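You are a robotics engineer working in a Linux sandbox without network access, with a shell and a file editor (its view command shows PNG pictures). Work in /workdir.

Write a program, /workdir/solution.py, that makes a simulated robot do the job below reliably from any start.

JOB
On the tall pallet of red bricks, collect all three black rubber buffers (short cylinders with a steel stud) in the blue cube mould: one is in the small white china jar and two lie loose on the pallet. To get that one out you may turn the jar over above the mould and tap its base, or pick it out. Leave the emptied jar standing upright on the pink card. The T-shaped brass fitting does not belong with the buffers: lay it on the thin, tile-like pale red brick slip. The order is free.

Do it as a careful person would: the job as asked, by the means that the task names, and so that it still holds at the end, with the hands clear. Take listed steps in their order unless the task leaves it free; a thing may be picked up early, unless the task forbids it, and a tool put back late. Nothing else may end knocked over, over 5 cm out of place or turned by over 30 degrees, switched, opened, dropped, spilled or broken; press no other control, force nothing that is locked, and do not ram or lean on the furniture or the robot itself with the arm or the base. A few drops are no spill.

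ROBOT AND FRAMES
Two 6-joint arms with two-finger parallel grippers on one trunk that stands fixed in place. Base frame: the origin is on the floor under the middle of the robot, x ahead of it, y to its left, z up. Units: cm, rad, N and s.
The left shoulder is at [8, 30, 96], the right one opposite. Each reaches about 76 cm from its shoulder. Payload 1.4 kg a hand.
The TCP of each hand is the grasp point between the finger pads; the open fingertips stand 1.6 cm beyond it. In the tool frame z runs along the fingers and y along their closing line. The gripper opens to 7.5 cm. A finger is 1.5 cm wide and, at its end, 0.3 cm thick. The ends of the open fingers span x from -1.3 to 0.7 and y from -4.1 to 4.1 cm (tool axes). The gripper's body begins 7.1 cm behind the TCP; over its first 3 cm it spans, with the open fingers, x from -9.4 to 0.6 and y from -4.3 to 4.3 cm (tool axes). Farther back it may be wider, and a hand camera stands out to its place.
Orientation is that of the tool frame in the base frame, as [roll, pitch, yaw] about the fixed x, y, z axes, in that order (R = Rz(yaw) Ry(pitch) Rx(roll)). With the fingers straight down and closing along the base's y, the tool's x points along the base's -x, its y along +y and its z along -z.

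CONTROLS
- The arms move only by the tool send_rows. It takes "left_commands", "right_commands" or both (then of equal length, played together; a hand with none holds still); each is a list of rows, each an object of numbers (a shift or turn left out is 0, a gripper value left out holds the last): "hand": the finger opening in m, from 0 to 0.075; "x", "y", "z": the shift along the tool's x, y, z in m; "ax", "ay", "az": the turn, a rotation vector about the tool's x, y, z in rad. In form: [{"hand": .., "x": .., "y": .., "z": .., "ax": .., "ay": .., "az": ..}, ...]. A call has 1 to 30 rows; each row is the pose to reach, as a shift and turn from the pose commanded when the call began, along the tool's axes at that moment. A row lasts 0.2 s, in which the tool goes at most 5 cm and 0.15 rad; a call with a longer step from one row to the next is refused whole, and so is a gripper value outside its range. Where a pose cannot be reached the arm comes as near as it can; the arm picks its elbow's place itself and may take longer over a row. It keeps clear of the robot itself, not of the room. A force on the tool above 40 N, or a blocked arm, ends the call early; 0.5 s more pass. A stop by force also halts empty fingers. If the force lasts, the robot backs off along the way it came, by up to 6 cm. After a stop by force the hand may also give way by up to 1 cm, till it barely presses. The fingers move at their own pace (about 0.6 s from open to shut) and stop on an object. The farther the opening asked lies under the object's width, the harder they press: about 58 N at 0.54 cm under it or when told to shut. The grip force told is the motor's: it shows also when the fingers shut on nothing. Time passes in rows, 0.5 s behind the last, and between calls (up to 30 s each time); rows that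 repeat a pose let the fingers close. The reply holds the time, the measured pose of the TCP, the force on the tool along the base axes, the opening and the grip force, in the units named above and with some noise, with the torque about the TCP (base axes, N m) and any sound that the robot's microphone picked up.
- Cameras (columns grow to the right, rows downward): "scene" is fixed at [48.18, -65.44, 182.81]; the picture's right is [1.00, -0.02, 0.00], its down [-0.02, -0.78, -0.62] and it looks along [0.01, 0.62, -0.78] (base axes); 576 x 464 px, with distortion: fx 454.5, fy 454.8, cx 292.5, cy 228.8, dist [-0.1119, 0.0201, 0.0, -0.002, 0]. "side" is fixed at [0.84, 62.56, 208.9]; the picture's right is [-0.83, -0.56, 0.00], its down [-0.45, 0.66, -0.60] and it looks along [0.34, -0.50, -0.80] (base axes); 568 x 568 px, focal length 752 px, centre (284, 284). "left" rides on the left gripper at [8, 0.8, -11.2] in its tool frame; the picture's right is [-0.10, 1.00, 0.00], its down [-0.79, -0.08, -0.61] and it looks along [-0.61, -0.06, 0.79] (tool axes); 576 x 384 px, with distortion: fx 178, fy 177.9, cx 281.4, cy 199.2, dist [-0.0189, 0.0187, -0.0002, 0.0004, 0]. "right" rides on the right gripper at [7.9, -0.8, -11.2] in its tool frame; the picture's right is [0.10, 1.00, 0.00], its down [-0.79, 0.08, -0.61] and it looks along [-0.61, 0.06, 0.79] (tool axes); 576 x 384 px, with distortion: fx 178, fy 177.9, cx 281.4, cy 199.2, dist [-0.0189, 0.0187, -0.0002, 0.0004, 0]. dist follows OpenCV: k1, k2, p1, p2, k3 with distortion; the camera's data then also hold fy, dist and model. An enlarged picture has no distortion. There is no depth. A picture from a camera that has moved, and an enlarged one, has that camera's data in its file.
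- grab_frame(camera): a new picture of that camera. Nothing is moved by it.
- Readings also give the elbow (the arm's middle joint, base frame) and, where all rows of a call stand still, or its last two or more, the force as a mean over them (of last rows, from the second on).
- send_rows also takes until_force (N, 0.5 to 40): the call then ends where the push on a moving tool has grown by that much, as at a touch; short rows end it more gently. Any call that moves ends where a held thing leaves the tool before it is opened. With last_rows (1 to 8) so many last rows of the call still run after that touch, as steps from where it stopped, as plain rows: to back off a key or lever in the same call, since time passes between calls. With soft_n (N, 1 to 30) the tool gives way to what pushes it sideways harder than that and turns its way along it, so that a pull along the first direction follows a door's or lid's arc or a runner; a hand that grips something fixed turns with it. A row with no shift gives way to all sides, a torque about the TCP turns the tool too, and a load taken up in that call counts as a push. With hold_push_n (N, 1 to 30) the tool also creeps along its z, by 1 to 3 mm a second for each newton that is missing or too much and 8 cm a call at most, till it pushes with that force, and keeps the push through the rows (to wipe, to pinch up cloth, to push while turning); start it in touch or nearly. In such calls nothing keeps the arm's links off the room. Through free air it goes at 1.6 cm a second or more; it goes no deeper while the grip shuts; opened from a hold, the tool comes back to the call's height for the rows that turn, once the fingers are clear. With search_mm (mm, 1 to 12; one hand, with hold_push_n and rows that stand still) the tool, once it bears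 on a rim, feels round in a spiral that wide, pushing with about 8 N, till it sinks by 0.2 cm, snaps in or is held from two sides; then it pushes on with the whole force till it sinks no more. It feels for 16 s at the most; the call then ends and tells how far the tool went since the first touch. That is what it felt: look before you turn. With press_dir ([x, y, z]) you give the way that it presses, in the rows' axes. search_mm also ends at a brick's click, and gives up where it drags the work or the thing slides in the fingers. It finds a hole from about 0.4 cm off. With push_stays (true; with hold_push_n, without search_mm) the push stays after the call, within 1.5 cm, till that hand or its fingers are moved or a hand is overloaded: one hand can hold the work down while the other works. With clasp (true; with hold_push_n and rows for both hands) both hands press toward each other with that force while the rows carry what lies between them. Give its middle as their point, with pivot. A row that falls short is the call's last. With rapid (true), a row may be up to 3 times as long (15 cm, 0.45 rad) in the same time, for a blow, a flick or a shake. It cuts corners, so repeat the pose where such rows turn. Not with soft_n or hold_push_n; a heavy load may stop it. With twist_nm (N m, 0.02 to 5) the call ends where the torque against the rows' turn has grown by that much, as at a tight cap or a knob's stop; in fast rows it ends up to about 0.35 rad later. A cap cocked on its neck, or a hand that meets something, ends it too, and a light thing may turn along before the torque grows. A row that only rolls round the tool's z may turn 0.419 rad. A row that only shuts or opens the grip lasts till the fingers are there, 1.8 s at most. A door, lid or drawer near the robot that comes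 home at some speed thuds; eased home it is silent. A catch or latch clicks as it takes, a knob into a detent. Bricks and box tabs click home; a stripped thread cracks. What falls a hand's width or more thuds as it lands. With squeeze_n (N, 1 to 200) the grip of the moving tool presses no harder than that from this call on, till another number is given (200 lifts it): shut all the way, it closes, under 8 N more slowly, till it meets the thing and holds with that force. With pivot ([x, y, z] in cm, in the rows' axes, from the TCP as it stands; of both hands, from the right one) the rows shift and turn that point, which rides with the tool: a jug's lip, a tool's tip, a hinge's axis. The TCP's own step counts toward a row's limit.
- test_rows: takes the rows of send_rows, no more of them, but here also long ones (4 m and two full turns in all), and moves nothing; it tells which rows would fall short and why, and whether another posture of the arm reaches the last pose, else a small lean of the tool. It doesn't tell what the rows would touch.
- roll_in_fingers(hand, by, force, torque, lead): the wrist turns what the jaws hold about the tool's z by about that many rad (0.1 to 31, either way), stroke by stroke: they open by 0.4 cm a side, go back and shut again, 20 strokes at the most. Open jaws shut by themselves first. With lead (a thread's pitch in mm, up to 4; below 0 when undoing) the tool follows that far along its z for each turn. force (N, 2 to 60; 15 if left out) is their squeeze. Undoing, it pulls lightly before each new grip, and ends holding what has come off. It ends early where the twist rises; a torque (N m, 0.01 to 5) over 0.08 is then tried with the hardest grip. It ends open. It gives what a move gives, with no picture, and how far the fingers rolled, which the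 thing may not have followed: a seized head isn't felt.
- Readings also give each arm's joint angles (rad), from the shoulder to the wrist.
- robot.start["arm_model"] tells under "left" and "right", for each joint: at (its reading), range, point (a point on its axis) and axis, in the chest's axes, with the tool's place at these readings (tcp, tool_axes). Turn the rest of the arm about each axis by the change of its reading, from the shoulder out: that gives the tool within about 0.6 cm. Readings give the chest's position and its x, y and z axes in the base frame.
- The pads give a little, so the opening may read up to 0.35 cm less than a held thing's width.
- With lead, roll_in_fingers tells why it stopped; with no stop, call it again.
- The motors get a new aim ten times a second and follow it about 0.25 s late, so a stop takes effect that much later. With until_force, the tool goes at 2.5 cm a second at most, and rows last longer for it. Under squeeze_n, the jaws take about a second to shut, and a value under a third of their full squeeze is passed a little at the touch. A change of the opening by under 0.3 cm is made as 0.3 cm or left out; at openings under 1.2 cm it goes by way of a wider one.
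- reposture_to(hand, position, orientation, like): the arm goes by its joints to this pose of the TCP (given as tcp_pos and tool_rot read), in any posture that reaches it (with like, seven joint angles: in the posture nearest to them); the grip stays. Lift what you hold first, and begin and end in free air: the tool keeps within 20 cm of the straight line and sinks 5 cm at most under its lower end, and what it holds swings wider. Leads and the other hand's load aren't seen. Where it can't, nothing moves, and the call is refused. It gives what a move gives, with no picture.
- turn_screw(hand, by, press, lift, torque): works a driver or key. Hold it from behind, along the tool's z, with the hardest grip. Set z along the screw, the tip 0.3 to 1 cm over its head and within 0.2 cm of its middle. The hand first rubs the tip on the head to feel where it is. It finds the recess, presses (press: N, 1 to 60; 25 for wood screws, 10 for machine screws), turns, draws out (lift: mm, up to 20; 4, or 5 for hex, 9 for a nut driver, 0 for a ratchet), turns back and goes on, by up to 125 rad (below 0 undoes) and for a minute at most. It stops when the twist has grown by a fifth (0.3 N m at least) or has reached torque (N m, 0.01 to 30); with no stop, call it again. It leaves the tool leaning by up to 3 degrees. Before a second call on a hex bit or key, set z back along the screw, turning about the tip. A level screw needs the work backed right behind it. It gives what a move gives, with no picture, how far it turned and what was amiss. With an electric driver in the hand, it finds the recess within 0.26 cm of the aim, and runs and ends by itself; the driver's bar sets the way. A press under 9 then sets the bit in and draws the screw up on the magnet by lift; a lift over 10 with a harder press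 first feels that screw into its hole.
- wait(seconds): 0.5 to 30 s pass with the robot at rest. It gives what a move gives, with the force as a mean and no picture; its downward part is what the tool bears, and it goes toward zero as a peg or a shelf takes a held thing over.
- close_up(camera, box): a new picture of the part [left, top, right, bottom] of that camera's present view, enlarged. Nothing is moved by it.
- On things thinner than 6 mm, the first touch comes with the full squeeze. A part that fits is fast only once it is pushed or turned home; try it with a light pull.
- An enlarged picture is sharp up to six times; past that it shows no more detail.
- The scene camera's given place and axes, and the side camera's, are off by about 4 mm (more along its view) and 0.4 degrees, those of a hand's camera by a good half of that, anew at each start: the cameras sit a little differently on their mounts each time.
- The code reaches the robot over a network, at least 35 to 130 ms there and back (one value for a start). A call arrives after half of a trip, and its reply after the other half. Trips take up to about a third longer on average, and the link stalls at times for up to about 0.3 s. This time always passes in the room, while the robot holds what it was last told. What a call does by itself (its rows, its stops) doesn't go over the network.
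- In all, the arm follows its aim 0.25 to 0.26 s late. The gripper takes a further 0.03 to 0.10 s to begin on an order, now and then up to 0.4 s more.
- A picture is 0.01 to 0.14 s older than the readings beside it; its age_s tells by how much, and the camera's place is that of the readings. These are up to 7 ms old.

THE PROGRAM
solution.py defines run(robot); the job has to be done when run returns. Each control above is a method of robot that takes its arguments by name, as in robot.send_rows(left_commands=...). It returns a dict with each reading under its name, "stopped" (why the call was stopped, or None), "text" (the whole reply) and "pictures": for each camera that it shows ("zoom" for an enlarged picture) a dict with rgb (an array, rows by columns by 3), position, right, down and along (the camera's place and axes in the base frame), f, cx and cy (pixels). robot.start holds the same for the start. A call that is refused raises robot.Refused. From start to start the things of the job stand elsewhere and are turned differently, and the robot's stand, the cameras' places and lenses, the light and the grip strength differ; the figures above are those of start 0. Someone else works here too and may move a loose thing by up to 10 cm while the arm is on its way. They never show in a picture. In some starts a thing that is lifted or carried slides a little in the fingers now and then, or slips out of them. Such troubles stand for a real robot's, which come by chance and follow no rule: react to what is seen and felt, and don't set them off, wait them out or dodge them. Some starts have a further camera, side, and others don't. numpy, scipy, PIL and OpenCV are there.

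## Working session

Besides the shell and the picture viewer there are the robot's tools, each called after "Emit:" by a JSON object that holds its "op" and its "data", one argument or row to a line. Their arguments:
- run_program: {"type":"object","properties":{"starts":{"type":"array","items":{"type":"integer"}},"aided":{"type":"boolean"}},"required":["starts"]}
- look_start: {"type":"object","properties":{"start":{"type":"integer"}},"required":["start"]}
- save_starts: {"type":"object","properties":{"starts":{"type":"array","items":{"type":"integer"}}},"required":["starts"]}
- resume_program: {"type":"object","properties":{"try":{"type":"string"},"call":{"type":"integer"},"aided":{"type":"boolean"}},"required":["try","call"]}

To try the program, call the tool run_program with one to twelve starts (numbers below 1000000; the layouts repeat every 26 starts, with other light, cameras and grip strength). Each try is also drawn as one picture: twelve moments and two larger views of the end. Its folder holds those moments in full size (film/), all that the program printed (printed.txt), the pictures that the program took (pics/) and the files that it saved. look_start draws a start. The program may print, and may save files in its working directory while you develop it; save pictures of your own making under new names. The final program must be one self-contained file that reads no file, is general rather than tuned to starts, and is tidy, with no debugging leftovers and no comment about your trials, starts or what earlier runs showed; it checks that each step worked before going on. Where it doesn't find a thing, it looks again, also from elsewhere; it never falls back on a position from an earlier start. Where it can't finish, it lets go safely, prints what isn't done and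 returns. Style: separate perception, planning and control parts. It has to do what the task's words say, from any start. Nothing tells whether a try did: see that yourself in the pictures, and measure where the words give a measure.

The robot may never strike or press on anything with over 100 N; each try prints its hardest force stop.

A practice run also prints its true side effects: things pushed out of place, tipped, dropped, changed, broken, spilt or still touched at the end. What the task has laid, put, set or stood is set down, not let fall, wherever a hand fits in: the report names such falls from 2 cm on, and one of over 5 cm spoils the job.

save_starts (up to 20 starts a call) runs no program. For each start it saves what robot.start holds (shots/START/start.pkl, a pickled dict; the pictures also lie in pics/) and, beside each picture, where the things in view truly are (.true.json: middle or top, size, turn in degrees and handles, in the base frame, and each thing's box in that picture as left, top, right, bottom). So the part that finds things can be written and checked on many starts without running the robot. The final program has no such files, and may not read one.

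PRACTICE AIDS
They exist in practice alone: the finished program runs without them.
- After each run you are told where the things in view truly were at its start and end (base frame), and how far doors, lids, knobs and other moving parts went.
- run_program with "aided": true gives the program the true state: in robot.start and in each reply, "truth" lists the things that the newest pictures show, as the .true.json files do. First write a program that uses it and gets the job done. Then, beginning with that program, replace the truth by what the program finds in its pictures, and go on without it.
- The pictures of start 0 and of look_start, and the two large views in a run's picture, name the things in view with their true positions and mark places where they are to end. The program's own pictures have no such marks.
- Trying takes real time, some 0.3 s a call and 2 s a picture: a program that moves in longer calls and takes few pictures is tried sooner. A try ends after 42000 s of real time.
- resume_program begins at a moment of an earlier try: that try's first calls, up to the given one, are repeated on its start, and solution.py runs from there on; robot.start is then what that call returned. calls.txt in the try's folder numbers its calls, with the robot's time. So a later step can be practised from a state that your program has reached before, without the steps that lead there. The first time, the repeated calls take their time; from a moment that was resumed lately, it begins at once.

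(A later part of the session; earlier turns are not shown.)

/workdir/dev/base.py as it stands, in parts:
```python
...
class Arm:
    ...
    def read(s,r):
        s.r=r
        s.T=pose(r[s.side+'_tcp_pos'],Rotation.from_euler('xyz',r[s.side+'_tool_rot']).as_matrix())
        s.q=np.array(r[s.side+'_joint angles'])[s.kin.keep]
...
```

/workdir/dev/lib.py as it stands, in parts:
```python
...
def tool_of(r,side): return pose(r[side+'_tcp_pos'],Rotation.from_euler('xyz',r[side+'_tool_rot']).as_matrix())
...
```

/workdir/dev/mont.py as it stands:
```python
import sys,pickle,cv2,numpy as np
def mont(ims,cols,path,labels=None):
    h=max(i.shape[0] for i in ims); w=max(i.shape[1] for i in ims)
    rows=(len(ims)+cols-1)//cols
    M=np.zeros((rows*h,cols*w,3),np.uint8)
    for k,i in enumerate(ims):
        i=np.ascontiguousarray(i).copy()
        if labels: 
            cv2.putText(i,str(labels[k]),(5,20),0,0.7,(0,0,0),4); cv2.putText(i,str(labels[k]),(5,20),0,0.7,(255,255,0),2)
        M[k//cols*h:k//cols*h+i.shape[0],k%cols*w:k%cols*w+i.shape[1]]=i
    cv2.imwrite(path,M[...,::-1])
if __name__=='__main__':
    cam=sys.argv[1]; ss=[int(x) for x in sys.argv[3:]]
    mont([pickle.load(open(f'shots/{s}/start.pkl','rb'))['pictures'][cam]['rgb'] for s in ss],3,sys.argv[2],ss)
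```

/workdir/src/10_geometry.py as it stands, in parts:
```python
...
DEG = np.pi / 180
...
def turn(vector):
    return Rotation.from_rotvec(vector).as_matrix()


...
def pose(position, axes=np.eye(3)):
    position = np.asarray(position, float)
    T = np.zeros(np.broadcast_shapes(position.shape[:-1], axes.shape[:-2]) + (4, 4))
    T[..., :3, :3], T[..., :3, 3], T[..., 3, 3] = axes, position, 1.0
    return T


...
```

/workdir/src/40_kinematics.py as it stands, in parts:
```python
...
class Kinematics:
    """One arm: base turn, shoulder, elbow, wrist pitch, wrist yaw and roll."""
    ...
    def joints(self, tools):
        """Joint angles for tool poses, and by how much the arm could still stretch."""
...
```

Emit:
{"op": "run_program", "data": {
  "starts": [0,12,3,4],
  "aided": true
}}

```text
start 0: the program ran to its end; ended at 333 s after 169 calls; force stops 0; side effects: none; picture: runs/007_start0/film.png
truly, at the start (base frame, cm): rubber buffer middle [51.8, -15.0, 97.7], turned 89.0 degrees; empty cube mould middle [50.7, -2.2, 99.9], turned -88.0 degrees; rubber buffer middle [50.0, 21.1, 96.9], turned -165.0 degrees; rubber buffer middle [58.2, 23.4, 96.9], turned -40.0 degrees; sugar bowl middle [51.8, -15.0, 97.7], turned 89.0 degrees; index card middle [51.3, -29.7, 94.6], turned 78.0 degrees; brass tee middle [49.7, 12.6, 95.5], turned 179.0 degrees; brick slip middle [72.1, -7.0, 106.6], turned 150.0 degrees; facing brick middle [70.7, -31.0, 100.0], turned 178.0 degrees; facing brick middle [70.8, -24.5, 100.1], turned 178.0 degrees; facing brick middle [70.9, -37.7, 100.1], turned 178.0 degrees; facing brick middle [70.3, -44.2, 100.1], turned 178.0 degrees; facing brick middle [71.2, -17.9, 100.1], turned 179.0 degrees
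truly, at the end (base frame, cm): rubber buffer middle [52.3, -0.1, 97.7], turned 61.0 degrees; empty cube mould middle [50.7, -2.2, 99.9], turned -88.0 degrees; rubber buffer middle [52.7, -4.8, 97.7], turned -164.0 degrees; rubber buffer middle [48.0, -4.7, 97.7], turned -50.0 degrees; sugar bowl middle [51.9, -15.0, 97.7], turned 88.0 degrees; index card middle [51.3, -29.7, 94.6], turned 78.0 degrees; brass tee middle [65.6, -4.9, 108.5], turned -98.0 degrees; brick slip middle [72.1, -7.0, 106.6], turned 150.0 degrees; facing brick middle [71.1, -24.0, 108.5], turned -180.0 degrees; facing brick middle [70.7, -31.0, 100.0], turned 178.0 degrees; facing brick middle [70.9, -37.7, 100.1], turned 178.0 degrees; facing brick middle [70.3, -44.2, 100.1], turned 178.0 degrees; facing brick middle [70.8, -24.5, 100.1], turned 178.0 degrees

start 12: the program ran to its end; ended at 285 s after 168 calls; force stops 0; side effects: none; picture: runs/007_start12/film.png
truly, at the start (base frame, cm): rubber buffer middle [51.9, -9.8, 97.7], turned 84.0 degrees; empty cube mould middle [52.9, 5.1, 99.9], turned 84.0 degrees; rubber buffer middle [54.7, 27.1, 96.9], turned 84.0 degrees; rubber buffer middle [62.6, 23.7, 96.9], turned 84.0 degrees; sugar bowl middle [51.9, -9.8, 97.7], turned 84.0 degrees; index card middle [50.5, -22.8, 94.6], turned 84.0 degrees; brass tee middle [54.2, 18.1, 95.5], turned 84.0 degrees; brick slip middle [72.7, -3.5, 106.6], turned 146.0 degrees; facing brick middle [69.0, -34.0, 100.1], turned 174.0 degrees; facing brick middle [68.0, -40.4, 100.1], turned 174.0 degrees; facing brick middle [69.4, -27.3, 100.0], turned 174.0 degrees; facing brick middle [70.0, -20.8, 100.1], turned 174.0 degrees; facing brick middle [67.6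, -47.1, 100.1], turned 174.0 degrees; facing brick middle [66.8, -53.6, 100.1], turned 174.0 degrees
truly, at the end (base frame, cm): rubber buffer middle [55.5, 7.0, 97.7], turned 78.0 degrees; empty cube mould middle [53.0, 4.9, 99.9], turned 85.0 degrees; rubber buffer middle [54.3, 2.6, 97.7], turned 76.0 degrees; rubber buffer middle [50.5, 6.2, 97.5], turned 77.0 degrees; sugar bowl middle [50.3, -22.7, 98.0], turned 58.0 degrees; index card middle [50.5, -22.8, 94.6], turned 84.0 degrees; brass tee middle [66.8, -0.8, 108.5], turned 67.0 degrees; brick slip middle [72.7, -3.5, 106.6], turned 146.0 degrees; facing brick middle [68.0, -40.4, 100.1], turned 174.0 degrees; facing brick middle [69.0, -34.0, 100.1], turned 174.0 degrees; facing brick middle [67.6, -47.1, 100.1], turned 174.0 degrees; facing brick middle [69.4, -27.3, 100.0], turned 174.0 degrees; facing brick middle [70.4, -20.3, 108.5], turned 176.0 degrees; facing brick middle [66.8, -53.6, 100.1], turned 174.0 degrees; facing brick middle [70.0, -20.8, 100.1], turned 174.0 degrees

start 3: the program ran to its end; ended at 252 s after 138 calls; force stops 0; side effects: none; picture: runs/007_start3/film.png
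truly, at the start (base frame, cm): rubber buffer middle [51.0, -16.0, 97.7], turned 89.0 degrees; empty cube mould middle [50.8, -1.0, 99.9], turned 89.0 degrees; rubber buffer middle [50.6, 21.0, 96.9], turned 89.0 degrees; rubber buffer middle [58.7, 18.4, 96.9], turned 89.0 degrees; sugar bowl middle [51.0, -16.0, 97.7], turned 89.0 degrees; index card middle [50.8, -29.0, 94.6], turned 89.0 degrees; brass tee middle [50.8, 12.0, 95.5], turned 89.0 degrees; brick slip middle [71.2, -7.8, 106.6], turned 151.0 degrees; facing brick middle [70.0, -31.9, 100.0], turned 179.0 degrees; facing brick middle [70.1, -25.4, 100.1], turned 179.0 degrees; facing brick middle [70.2, -38.5, 100.1], turned 179.0 degrees; facing brick middle [70.4, -18.7, 100.1], turned 179.0 degrees; facing brick middle [69.7, -45.1, 100.1], turned 179.0 degrees; facing brick middle [70.4, -24.8, 108.5], turned -179.0 degrees
truly, at the end (base frame, cm): rubber buffer middle [52.7, 1.5, 97.7], turned 51.0 degrees; empty cube mould middle [50.8, -1.0, 99.9], turned 89.0 degrees; rubber buffer middle [52.5, -3.1, 97.7], turned 83.0 degrees; rubber buffer middle [47.7, -3.9, 98.7], turned 90.0 degrees; sugar bowl middle [51.0, -16.0, 97.7], turned 89.0 degrees; index card middle [50.8, -29.0, 94.6], turned 89.0 degrees; brass tee middle [65.6, -7.2, 108.5], turned 168.0 degrees; brick slip middle [71.2, -7.8, 106.6], turned 151.0 degrees; facing brick middle [70.4, -24.8, 108.5], turned -179.0 degrees; facing brick middle [70.0, -31.9, 100.0], turned 179.0 degrees; facing brick middle [70.2, -38.5, 100.1], turned 179.0 degrees; facing brick middle [70.1, -25.4, 100.1], turned 179.0 degrees; facing brick middle [69.7, -45.1, 100.1], turned 179.0 degrees; facing brick middle [70.4, -18.7, 100.1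], turned 179.0 degrees; facing brick middle [69.9, -51.8, 100.1], turned 179.0 degrees

start 4: the program ran to its end; ended at 317 s after 180 calls; force stops 0; side effects: none; picture: runs/007_start4/film.png
truly, at the start (base frame, cm): rubber buffer middle [52.0, -6.8, 97.7], turned 84.0 degrees; empty cube mould middle [51.1, 5.3, 99.9], turned -99.0 degrees; rubber buffer middle [54.2, 32.7, 96.9], turned -156.0 degrees; rubber buffer middle [62.2, 32.6, 96.9], turned 162.0 degrees; sugar bowl middle [52.0, -6.8, 97.7], turned 84.0 degrees; index card middle [49.4, -23.7, 94.6], turned -101.0 degrees; brass tee middle [50.9, 18.9, 95.5], turned 99.0 degrees; brick slip middle [72.8, -0.5, 106.6], turned 146.0 degrees; facing brick middle [68.1, -37.4, 100.1], turned 174.0 degrees; facing brick middle [69.1, -30.9, 100.1], turned 174.0 degrees; facing brick middle [69.5, -24.3, 100.0], turned 174.0 degrees; facing brick middle [67.6, -44.1, 100.1], turned 174.0 degrees; facing brick middle [70.1, -17.8, 100.1], turned 174.0 degrees; facing brick middle [66.8, -50.6, 100.1], turned 174.0 degrees
truly, at the end (base frame, cm): rubber buffer middle [53.3, 7.6, 97.7], turned 57.0 degrees; empty cube mould middle [51.1, 5.3, 99.9], turned -99.0 degrees; rubber buffer middle [52.5, 2.9, 97.7], turned 180.0 degrees; rubber buffer middle [48.3, 5.6, 97.7], turned 148.0 degrees; sugar bowl middle [50.4, -23.8, 98.0], turned 48.0 degrees; index card middle [50.0, -23.7, 94.6], turned -101.0 degrees; brass tee middle [67.3, 1.2, 108.5], turned 165.0 degrees; brick slip middle [72.8, -0.5, 106.6], turned 146.0 degrees; facing brick middle [68.1, -37.4, 100.1], turned 174.0 degrees; facing brick middle [69.1, -30.9, 100.1], turned 174.0 degrees; facing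 brick middle [67.6, -44.1, 100.1], turned 174.0 degrees; facing brick middle [69.5, -24.3, 100.0], turned 174.0 degrees; facing brick middle [66.8, -50.6, 100.1], turned 174.0 degrees; facing brick middle [70.5, -17.3, 108.5], turned 176.0 degrees; facing brick middle [70.1, -17.8, 100.1], turned 174.0 degrees
```

```bash
cd /workdir/runs; for s in 0 3; do echo == $s; grep -v "^   send" 007_start$s/trace.txt | sed -n '/choose jar/,/choose buffer/p' | cut -c1-170 | head -24; done; for s in 0 12 3 4; do echo == $s; grep -E "^(held|gripped|lifted|at |LOST|NOT|lack)|heard|ARRIVED" 007_start$s/trace.txt | sed 's/aim-read.*heard/heard/' | cut -c1-90 | paste -sd'|' | sed 's/|at grip/\nat grip/g'; done
```

```text
== 0
choose jar [ 52.4 -14.9  94.5] right 0 cost 0.2 [-6.96 43.68  0.  ]
#16 look r tcp [ 53.2 -18.1 108.3] err [ 0.3  0.5  0.1 -0.   0.7 -2.4] mou:0.5/0.37 *jar:1.0/0.88 sli:0.6/0.81 thi:0.6/0.03 car:0.2/1.00 [ 52.31 -14.84  94.5 ]
refined 0.2 [-6.27 43.54  0.  ]
#17 look r tcp [ 52.3 -18.7 103.2] err [ 0.   0.4  0.1  0.3 -0.  -1.9] mou:0.6/0.44 *jar:0.9/0.86 sli:0.3/0.17 thi:0.3/0.06 car:0.4/0.71 [ 52.22 -14.8   94.5 ]
#18 look r tcp [ 52.6 -18.8 100.9] err [ 0.1  0.2  0.1  1.3 -0.2 -1. ] mou:0.6/0.70 *jar:0.9/0.89 sli:0.2/0.00 thi:0.1/0.00 car:0.4/1.00 [ 52.3  -14.85  94.5 ]
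choose jar [ 52.3  -14.85  94.5 ] right 0 cost 0.2 [-7.28 42.88  0.  ]
#19 look r tcp [ 52.6 -18.6 109.3] err [ 0.4  0.3  0.1  0.5  0.9 -2.1] mou:0.5/0.39 *jar:1.0/0.90 sli:0.6/0.75 thi:0.6/0.00 car:0.2/1.00 [ 52.25 -14.82  94.5 ]
refined 0.2 [-6.96 42.71  0.  ]
#20 look r tcp [ 52.1 -18.5 103.3] err [ 0.1  0.3  0.1  0.9  0.2 -1.6] mou:0.7/0.53 *jar:1.0/0.89 sli:0.3/0.00 thi:0.3/0.06 car:0.4/1.00 [ 52.27 -14.81  94.5 ]
#21 look r tcp [ 52.3 -18.7 101.1] err [ 0.1  0.3  0.1  1.4 -0.3 -1.1] mou:0.6/0.75 *jar:0.9/0.91 sli:0.2/0.00 thi:0.1/0.00 car:0.4/1.00 [ 52.32 -14.83  94.5 ]
choose jar [ 52.32 -14.83  94.5 ] right 0 cost 0.2 [-4.84 44.67  0.  ]
#22 look r tcp [ 52.9 -18.4 109.3] err [ 0.3  0.4  0.   0.5  1.  -2.3] mou:0.5/0.37 *jar:1.0/0.89 sli:0.6/0.79 thi:0.6/0.03 car:0.1/1.00 [ 52.25 -14.78  94.5 ]
refined 0.2 [-4.67 44.35  0.  ]
#23 look r tcp [ 52.3 -18.5 103.3] err [ 0.1  0.4  0.1  0.9  0.2 -1.7] mou:0.7/0.64 *jar:1.0/0.86 sli:0.3/0.06 thi:0.4/0.05 car:0.3/1.00 [ 52.27 -14.78  94.5 ]
#24 look r tcp [ 52.5 -18.7 101. ] err [ 0.1  0.3  0.1  1.5 -0.4 -1.1] mou:0.7/0.75 *jar:0.9/0.91 sli:0.2/0.00 thi:0.2/0.09 car:0.3/1.00 [ 52.33 -14.81  94.5 ]
choose buffer [50.11 21.54 94.5 ] left 0 cost 4.9 [-5.77 36.39  1.22]
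== 3
choose jar [ 51.52 -17.6   94.5 ] right 1 cost 0.2 [ 0.01 32.39  0.01]
#13 look r tcp [ 50.  -13.9 109. ] err [-0.4 -1.5 -0.2 -0.7  3.   0.5] mou:0.9/0.84 *jar:1.0/0.57 thi:1.0/0.76 sli:0.3/0.88 car:0.3/1.00 buf:0.5/0.69 buf:0.1/1.00 [ 51.41
refined 0.2 [ 0.83 31.77  0.  ]
#14 look r tcp [ 49.6 -14.2 103.2] err [-0.7 -1.3 -0.2 -1.2  2.   0.1] mou:0.8/0.84 *jar:0.9/0.49 thi:0.7/0.53 sli:0.2/1.00 car:0.3/0.79 buf:0.5/0.80 [ 51.41 -17.54  94.5
NOT THERE
choose buffer [51.29 19.81 94.5 ] left 0 cost 4.3 [21.06 39.14  0.6 ]
== 0
lacking []
at grip, off [ 0.06 -0.09  0.2 ]|gripped 0.58|lifted 0.58|held [-0.47  0.06  1.27  0.21  1.27 -0.8 ] 0.58|held [-0.05  0.01  0.03 -0.13 -0.37 -0.31] 0.58|held None 0.58|at release, off [ 0.09  0.08 -0.07] 0.58
at grip, off [-0.16 -0.11  0.52]|gripped 0.61|lifted 0.61|held [-0.61 -0.3   0.7  -0.74 -1.17  0.04] 0.61|held [ 0.26 -0.04 -0.36  1.13  1.01  1.06] 0.61|held None 0.61|at release, off [ 0.02 -0.12 -0.05] 0.61
at grip, off [-0.03 -0.09  0.2 ]|gripped 0.61|lifted 0.61|held [-0.42 -0.33  0.73  2.08  0.08  1.77] 0.61|held [ 0.13  0.15 -0.32 -1.23 -0.61  0.07] 0.61|held None 0.61|at release, off [ 0.19  0.04 -0.09] 0.61
at grip, off [ 0.06  0.14 -0.03]|gripped 4.61|lifted 4.61|held [-0.77 -0.07  1.34 -0.44  7.17 -0.55] 4.61|held [-0.35 -0.02  0.2  -1.31  1.11 -1.12] 4.61|held [-0.14  0.11  0.26 -1.18  0.27 -0.8 ] 4.61|at release, off [-0.13 -0.05  0.52] 4.61
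== 12
lacking []
at grip, off [ 0.04 -0.26  0.25]|gripped 0.59|lifted 0.59|held [-0.5  -0.07  0.97  1.21 -1.06  3.99] 0.59|held [ 0.01 -0.05  0.6   0.97  4.43  1.36] 0.59|held None 0.59|at release, off [ 0.26  0.13 -0.01] 0.59
at grip, off [-0.03 -0.29  0.12]|gripped 0.67|lifted 0.67|held [ 0.46 -0.72 -0.74  4.31  0.09 -4.97] 0.67|held [-0.02  0.   -0.01  0.6  -0.11  0.77] 0.67|held [-0.04 -0.06  0.01  0.75 -0.33  1.13] 0.67|at release, off [0.03 0.03 0.21] 0.67
at grip, off [ 0.24 -0.16  0.63]|gripped 0.59|lifted 0.59|held [-0.13 -0.22 -0.    0.1  -0.81 -0.58] 0.58|held [-0.21  0.06  0.69  0.01  1.32  0.49] 0.58|held None 0.58|at release, off [ 0.04  0.   -0.23] 0.58
at grip, off [-0.1   0.25 -0.29]|gripped 0.58|lifted 0.58|held [-0.1   0.07  0.09 -0.98 -0.29  0.22] 0.58|held [-0.11 -0.29  0.37  0.78  1.81 -0.76] 0.58|held None 0.58|at release, off [0.1  0.03 0.28] 0.58
at grip, off [ 0.08 -0.01  0.45]|gripped 4.57|lifted 4.57|held [-0.69 -0.16  0.9  -0.84 -0.94 -1.28] 4.57|held [-0.03  0.05  0.25 -0.97 -2.41  0.14] 4.57|held [-0.39  0.06  0.46 -1.52 -1.33 -0.89] 4.57|at release, off [0.   0.08 0.42] 4.57
== 3
lacking []
at grip, off [0.37 0.25 0.2 ]|gripped 0.58|lifted 0.58|held [-0.53 -0.05  1.31 -1.38  1.2  -3.19] 0.58|held [ 0.1  -0.12 -0.24  0.77 -1.44 -1.15] 0.58|held None 0.58|at release, off [-0.01  0.04  0.9 ] 0.58|NOT THERE
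at grip, off [0.08 0.05 0.39]|gripped 0.61|lifted 0.61|held [-0.51 -0.4   0.86  1.33 -0.91  3.35] 0.61|held [-0.18 -0.03  0.27 -1.43 -0.98 -2.5 ] 0.61|held None 0.61|at release, off [ 0.07 -0.08  0.47] 0.61
at grip, off [-0.13 -0.17  0.17]|gripped 0.61|lifted 0.61|held [-0.21 -0.53 -0.09  0.47  0.71  0.14] 0.61|held [ 0.01  0.04 -0.02  1.46 -0.2   1.17] 0.61|held None 0.58|at release, off [ 0.1  -0.12  1.19] 0.58
at grip, off [0.02 0.11 0.18]|gripped 3.26|lifted 3.26|held [-0.09 -0.39  0.12  1.23  0.66  2.87] 3.26|held [-0.12 -0.26  0.31  5.02  0.76 -1.19] 3.26|held [-0.15  0.17 -0.01 -3.2  -1.54  1.67] 3.26|at release, off [ 0.01 -0.42  0.48] 3.26
== 4
lacking []
at grip, off [-0.14  0.04  0.61]|gripped 0.58|lifted 0.61|held [-0.56 -0.19  0.94 -0.61 -1.54  0.58] 0.61|held [0.09 0.02 0.11 0.34 3.26 0.72] 0.61|held None 0.61|at release, off [-0.    0.17  0.11] 0.61
at grip, off [-0.01 -0.07  0.47]|gripped 0.76|lifted 0.76|held [ 0.29 -0.45 -1.06  3.03  3.57 -2.45] 0.76|held None 0.76|held None 0.76|at release, off [0.18 0.11 0.41] 0.76
at grip, off [-0.2   0.01  0.31]|gripped 0.61|lifted 0.61|held [-0.44 -0.07  1.05  0.05  1.32 -0.59] 0.61|held [ 0.03  0.03 -0.16 -0.04 -1.08 -0.31] 0.61|held None 0.61|at release, off [ 0.19 -0.04  0.05] 0.61
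at grip, off [-0.2   0.17  0.41]|gripped 0.65|lifted 0.65|held [-0.04 -0.24 -0.12  3.61  0.29 -1.54] 0.65|held [-0.09  0.45 -0.13 -2.24 -2.22  4.01] 0.65|held None 0.65|at release, off [ 0.09 -0.18  0.  ] 0.65
at grip, off [0.13 0.09 0.64]|gripped 3.28|lifted 3.28|held [-0.27 -0.09  1.07  5.07  6.51 -7.52] 3.28|held [-0.02 -0.17  0.34  3.07  2.53 -2.95] 3.28|held [-0.66 -0.18  0.84  4.67 -2.06  3.27] 3.28|at release, off [-0.21 -0.16  0.8 ] 3.28
```

```bash
cd /workdir && cat > dev/f1.py <<'E'
exec(open('/workdir/dev/lib.py').read())
rows=[]
for d in sys.argv[1:]:
    L=pickle.load(open(d+'/log.pkl','rb')); st=L[0][2]
    for side in ('left','right'):
        K=Kinematics(st['arm_model'][side],np.array(st['chest position'])); aim=tool_of(st,side); last=K.joints(aim)[0]; D=[]
        for n,k,r in L[1:]:
            if n!='send_rows' or side+'_commands' not in k: continue
            A=[aim@pose([w['x']*100,w['y']*100,w['z']*100],turn([w['ax'],w['ay'],w['az']])) for w in k[side+'_commands']]
            Q=K.joints(np.array([aim]+A))[0]; aim=A[-1]; q=K.joints(tool_of(r,side))[0]
            dq=Q[-1]-Q[max(0,len(Q)-5)]
            D.append(np.r_[(Q[-1]-q)/DEG,dq/DEG,q/DEG,(np.array(r[side+'_joint angles'])[K.used]-q)/DEG]); last=q
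        D=np.array(D); out=''
        for j in range(6):
            p=D[D[:,6+j]>1.2,j]; m=D[D[:,6+j]<-1.2,j]
            out+=' | %5.2f±%.2f %5.2f±%.2f'%(np.median(p) if len(p) else 9,p.std() if len(p) else 0,np.median(m) if len(m) else 9,m.std() if len(m) else 0)
        print(d[-7:],side[0],out); rows.append(D)
D=np.concatenate(rows); print('joint reading less ik',D[:,18:].mean(0),D[:,18:].std(0))
im=np.full((600,1200,3),255,np.uint8)
for j in range(6):
    ox,oy=200+400*(j%3),150+300*(j//3); cv2.line(im,(ox-190,oy),(ox+190,oy),(0,0,0)); cv2.line(im,(ox,oy-140),(ox,oy+140),(0,0,0))
    for k,R in enumerate(rows):
        for r in R: cv2.circle(im,(int(ox+np.clip(r[6+j]*25,-190,190)),int(oy-np.clip(r[j]*90,-140,140))),2,[(255,0,0),(0,150,0),(0,0,255),(200,120,0)][k//2%4],-1)
cv2.imwrite('v/a.png',im)
E
python dev/f1.py runs/007_start{0,12,3,4}; sed -n '/choose jar/,/#18/p' runs/007_start0/trace.txt | head -12| cut -c1-150
```

```text
_start0 l  |  0.21±0.15 -0.17±0.09 |  0.66±0.44 -0.30±0.39 |  0.16±0.61 -1.24±0.69 |  0.37±0.39 -0.41±0.51 |  0.28±0.07 -0.30±0.20 |  0.42±0.07 -0.38±0.24
_start0 r  |  0.18±0.11 -0.39±0.08 |  0.58±0.29 -0.75±0.47 |  0.54±0.35 -0.49±0.58 |  0.42±0.25 -0.55±0.21 |  0.37±0.02 -0.45±0.20 |  0.45±0.06 -0.21±0.13
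start12 l  |  0.27±0.08 -0.27±0.10 |  0.38±0.28 -0.89±0.45 |  0.51±0.37 -0.38±0.57 | -0.28±0.52 -0.64±0.36 |  0.34±0.27 -0.28±0.10 |  0.30±0.17 -0.38±0.19
start12 r  |  0.25±0.02 -0.12±0.15 |  0.52±0.36 -0.84±0.44 |  0.40±0.29 -0.75±0.42 |  0.36±0.63 -1.33±0.69 |  0.26±0.02  0.01±0.16 |  0.18±0.11 -0.05±0.00
_start3 l  |  0.25±0.11 -0.17±0.26 |  0.79±0.51 -0.62±0.48 |  0.19±0.54 -1.11±0.58 |  0.12±0.46 -0.44±0.46 |  0.46±0.10 -0.13±0.27 |  0.35±0.09 -0.36±0.06
_start3 r  |  0.26±0.15 -0.22±0.12 |  0.87±0.45 -0.46±0.64 |  0.29±0.86 -0.60±1.17 |  0.61±0.49 -0.32±0.35 |  0.53±0.17 -0.26±0.00 |  0.38±0.01 -0.43±0.07
_start4 l  |  0.25±0.09 -0.24±0.13 |  0.62±0.41 -0.60±0.47 |  0.41±0.57 -0.46±1.00 |  0.36±0.62 -0.48±0.72 |  0.45±0.15 -0.38±0.20 |  0.27±0.07 -0.36±0.12
_start4 r  |  0.38±0.03 -0.28±0.08 |  0.66±0.23 -0.92±0.25 |  0.23±0.58 -0.57±0.65 |  0.15±0.56 -1.58±0.78 |  0.68±0.21 -0.23±0.04 |  0.34±0.19 -0.24±0.08
joint reading less ik [ 0.   -0.    0.01 -0.    0.   -0.  ] [0.04 0.09 0.15 0.11 0.07 0.05]
choose jar [ 52.4 -14.9  94.5] right 0 cost 0.2 [-6.96 43.68  0.  ]
   send 51 t=111.6 rows 7 r aim-read [-0.23 -0.24  0.51  0.44 -0.82  0.06] off [ 0.23  0.24 -0.51] F [2.0, 1.9, 1.7] w 2.98 0.0   
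#16 look r tcp [ 53.2 -18.1 108.3] err [ 0.3  0.5  0.1 -0.   0.7 -2.4] mou:0.5/0.37 *jar:1.0/0.88 sli:0.6/0.81 thi:0.6/0.03 car:0.2/1.00 [ 52.31 -14.8
refined 0.2 [-6.27 43.54  0.  ]
   send 54 t=115.6 rows 9 r aim-read [-0.09 -0.07  0.44  0.28 -0.79  0.39] off [ 0.09  0.07 -0.44] F [5.3, 2.0, 2.1] w 2.98 0.1   
   send 55 t=116.4 rows 1 r aim-read [-0.1  -0.01  0.43  0.32 -0.73  0.44] off [ 0.03 -0.06 -0.04] F [7.6, 2.5, 2.8] w 2.98 0.1   
#17 look r tcp [ 52.3 -18.7 103.2] err [ 0.   0.4  0.1  0.3 -0.  -1.9] mou:0.6/0.44 *jar:0.9/0.86 sli:0.3/0.17 thi:0.3/0.06 car:0.4/0.71 [ 52.22 -14.8
   send 58 t=118.7 rows 5 r aim-read [-0.08  0.   -0.34 -0.23  0.2  -0.09] off [ 0.   -0.07  0.73] F [3.0, 0.7, 1.7] w 2.98 0.0   
#18 look r tcp [ 52.6 -18.8 100.9] err [ 0.1  0.2  0.1  1.3 -0.2 -1. ] mou:0.6/0.70 *jar:0.9/0.89 sli:0.2/0.00 thi:0.1/0.00 car:0.4/1.00 [ 52.3  -14.8
choose jar [ 52.3  -14.85  94.5 ] right 0 cost 0.2 [-7.28 42.88  0.  ]
   send 62 t=136.3 rows 1 r aim-read [ 0.08  0.17 -0.15 -0.06  0.41 -0.31] off [-0.08 -0.17  0.15] F [-6.8, -2.1, -4.6] w 2.98 0.1   
#19 look r tcp [ 52.6 -18.6 109.3] err [ 0.4  0.3  0.1  0.5  0.9 -2.1] mou:0.5/0.39 *jar:1.0/0.90 sli:0.6/0.75 thi:0.6/0.00 car:0.2/1.00 [ 52.25 -14.8
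```

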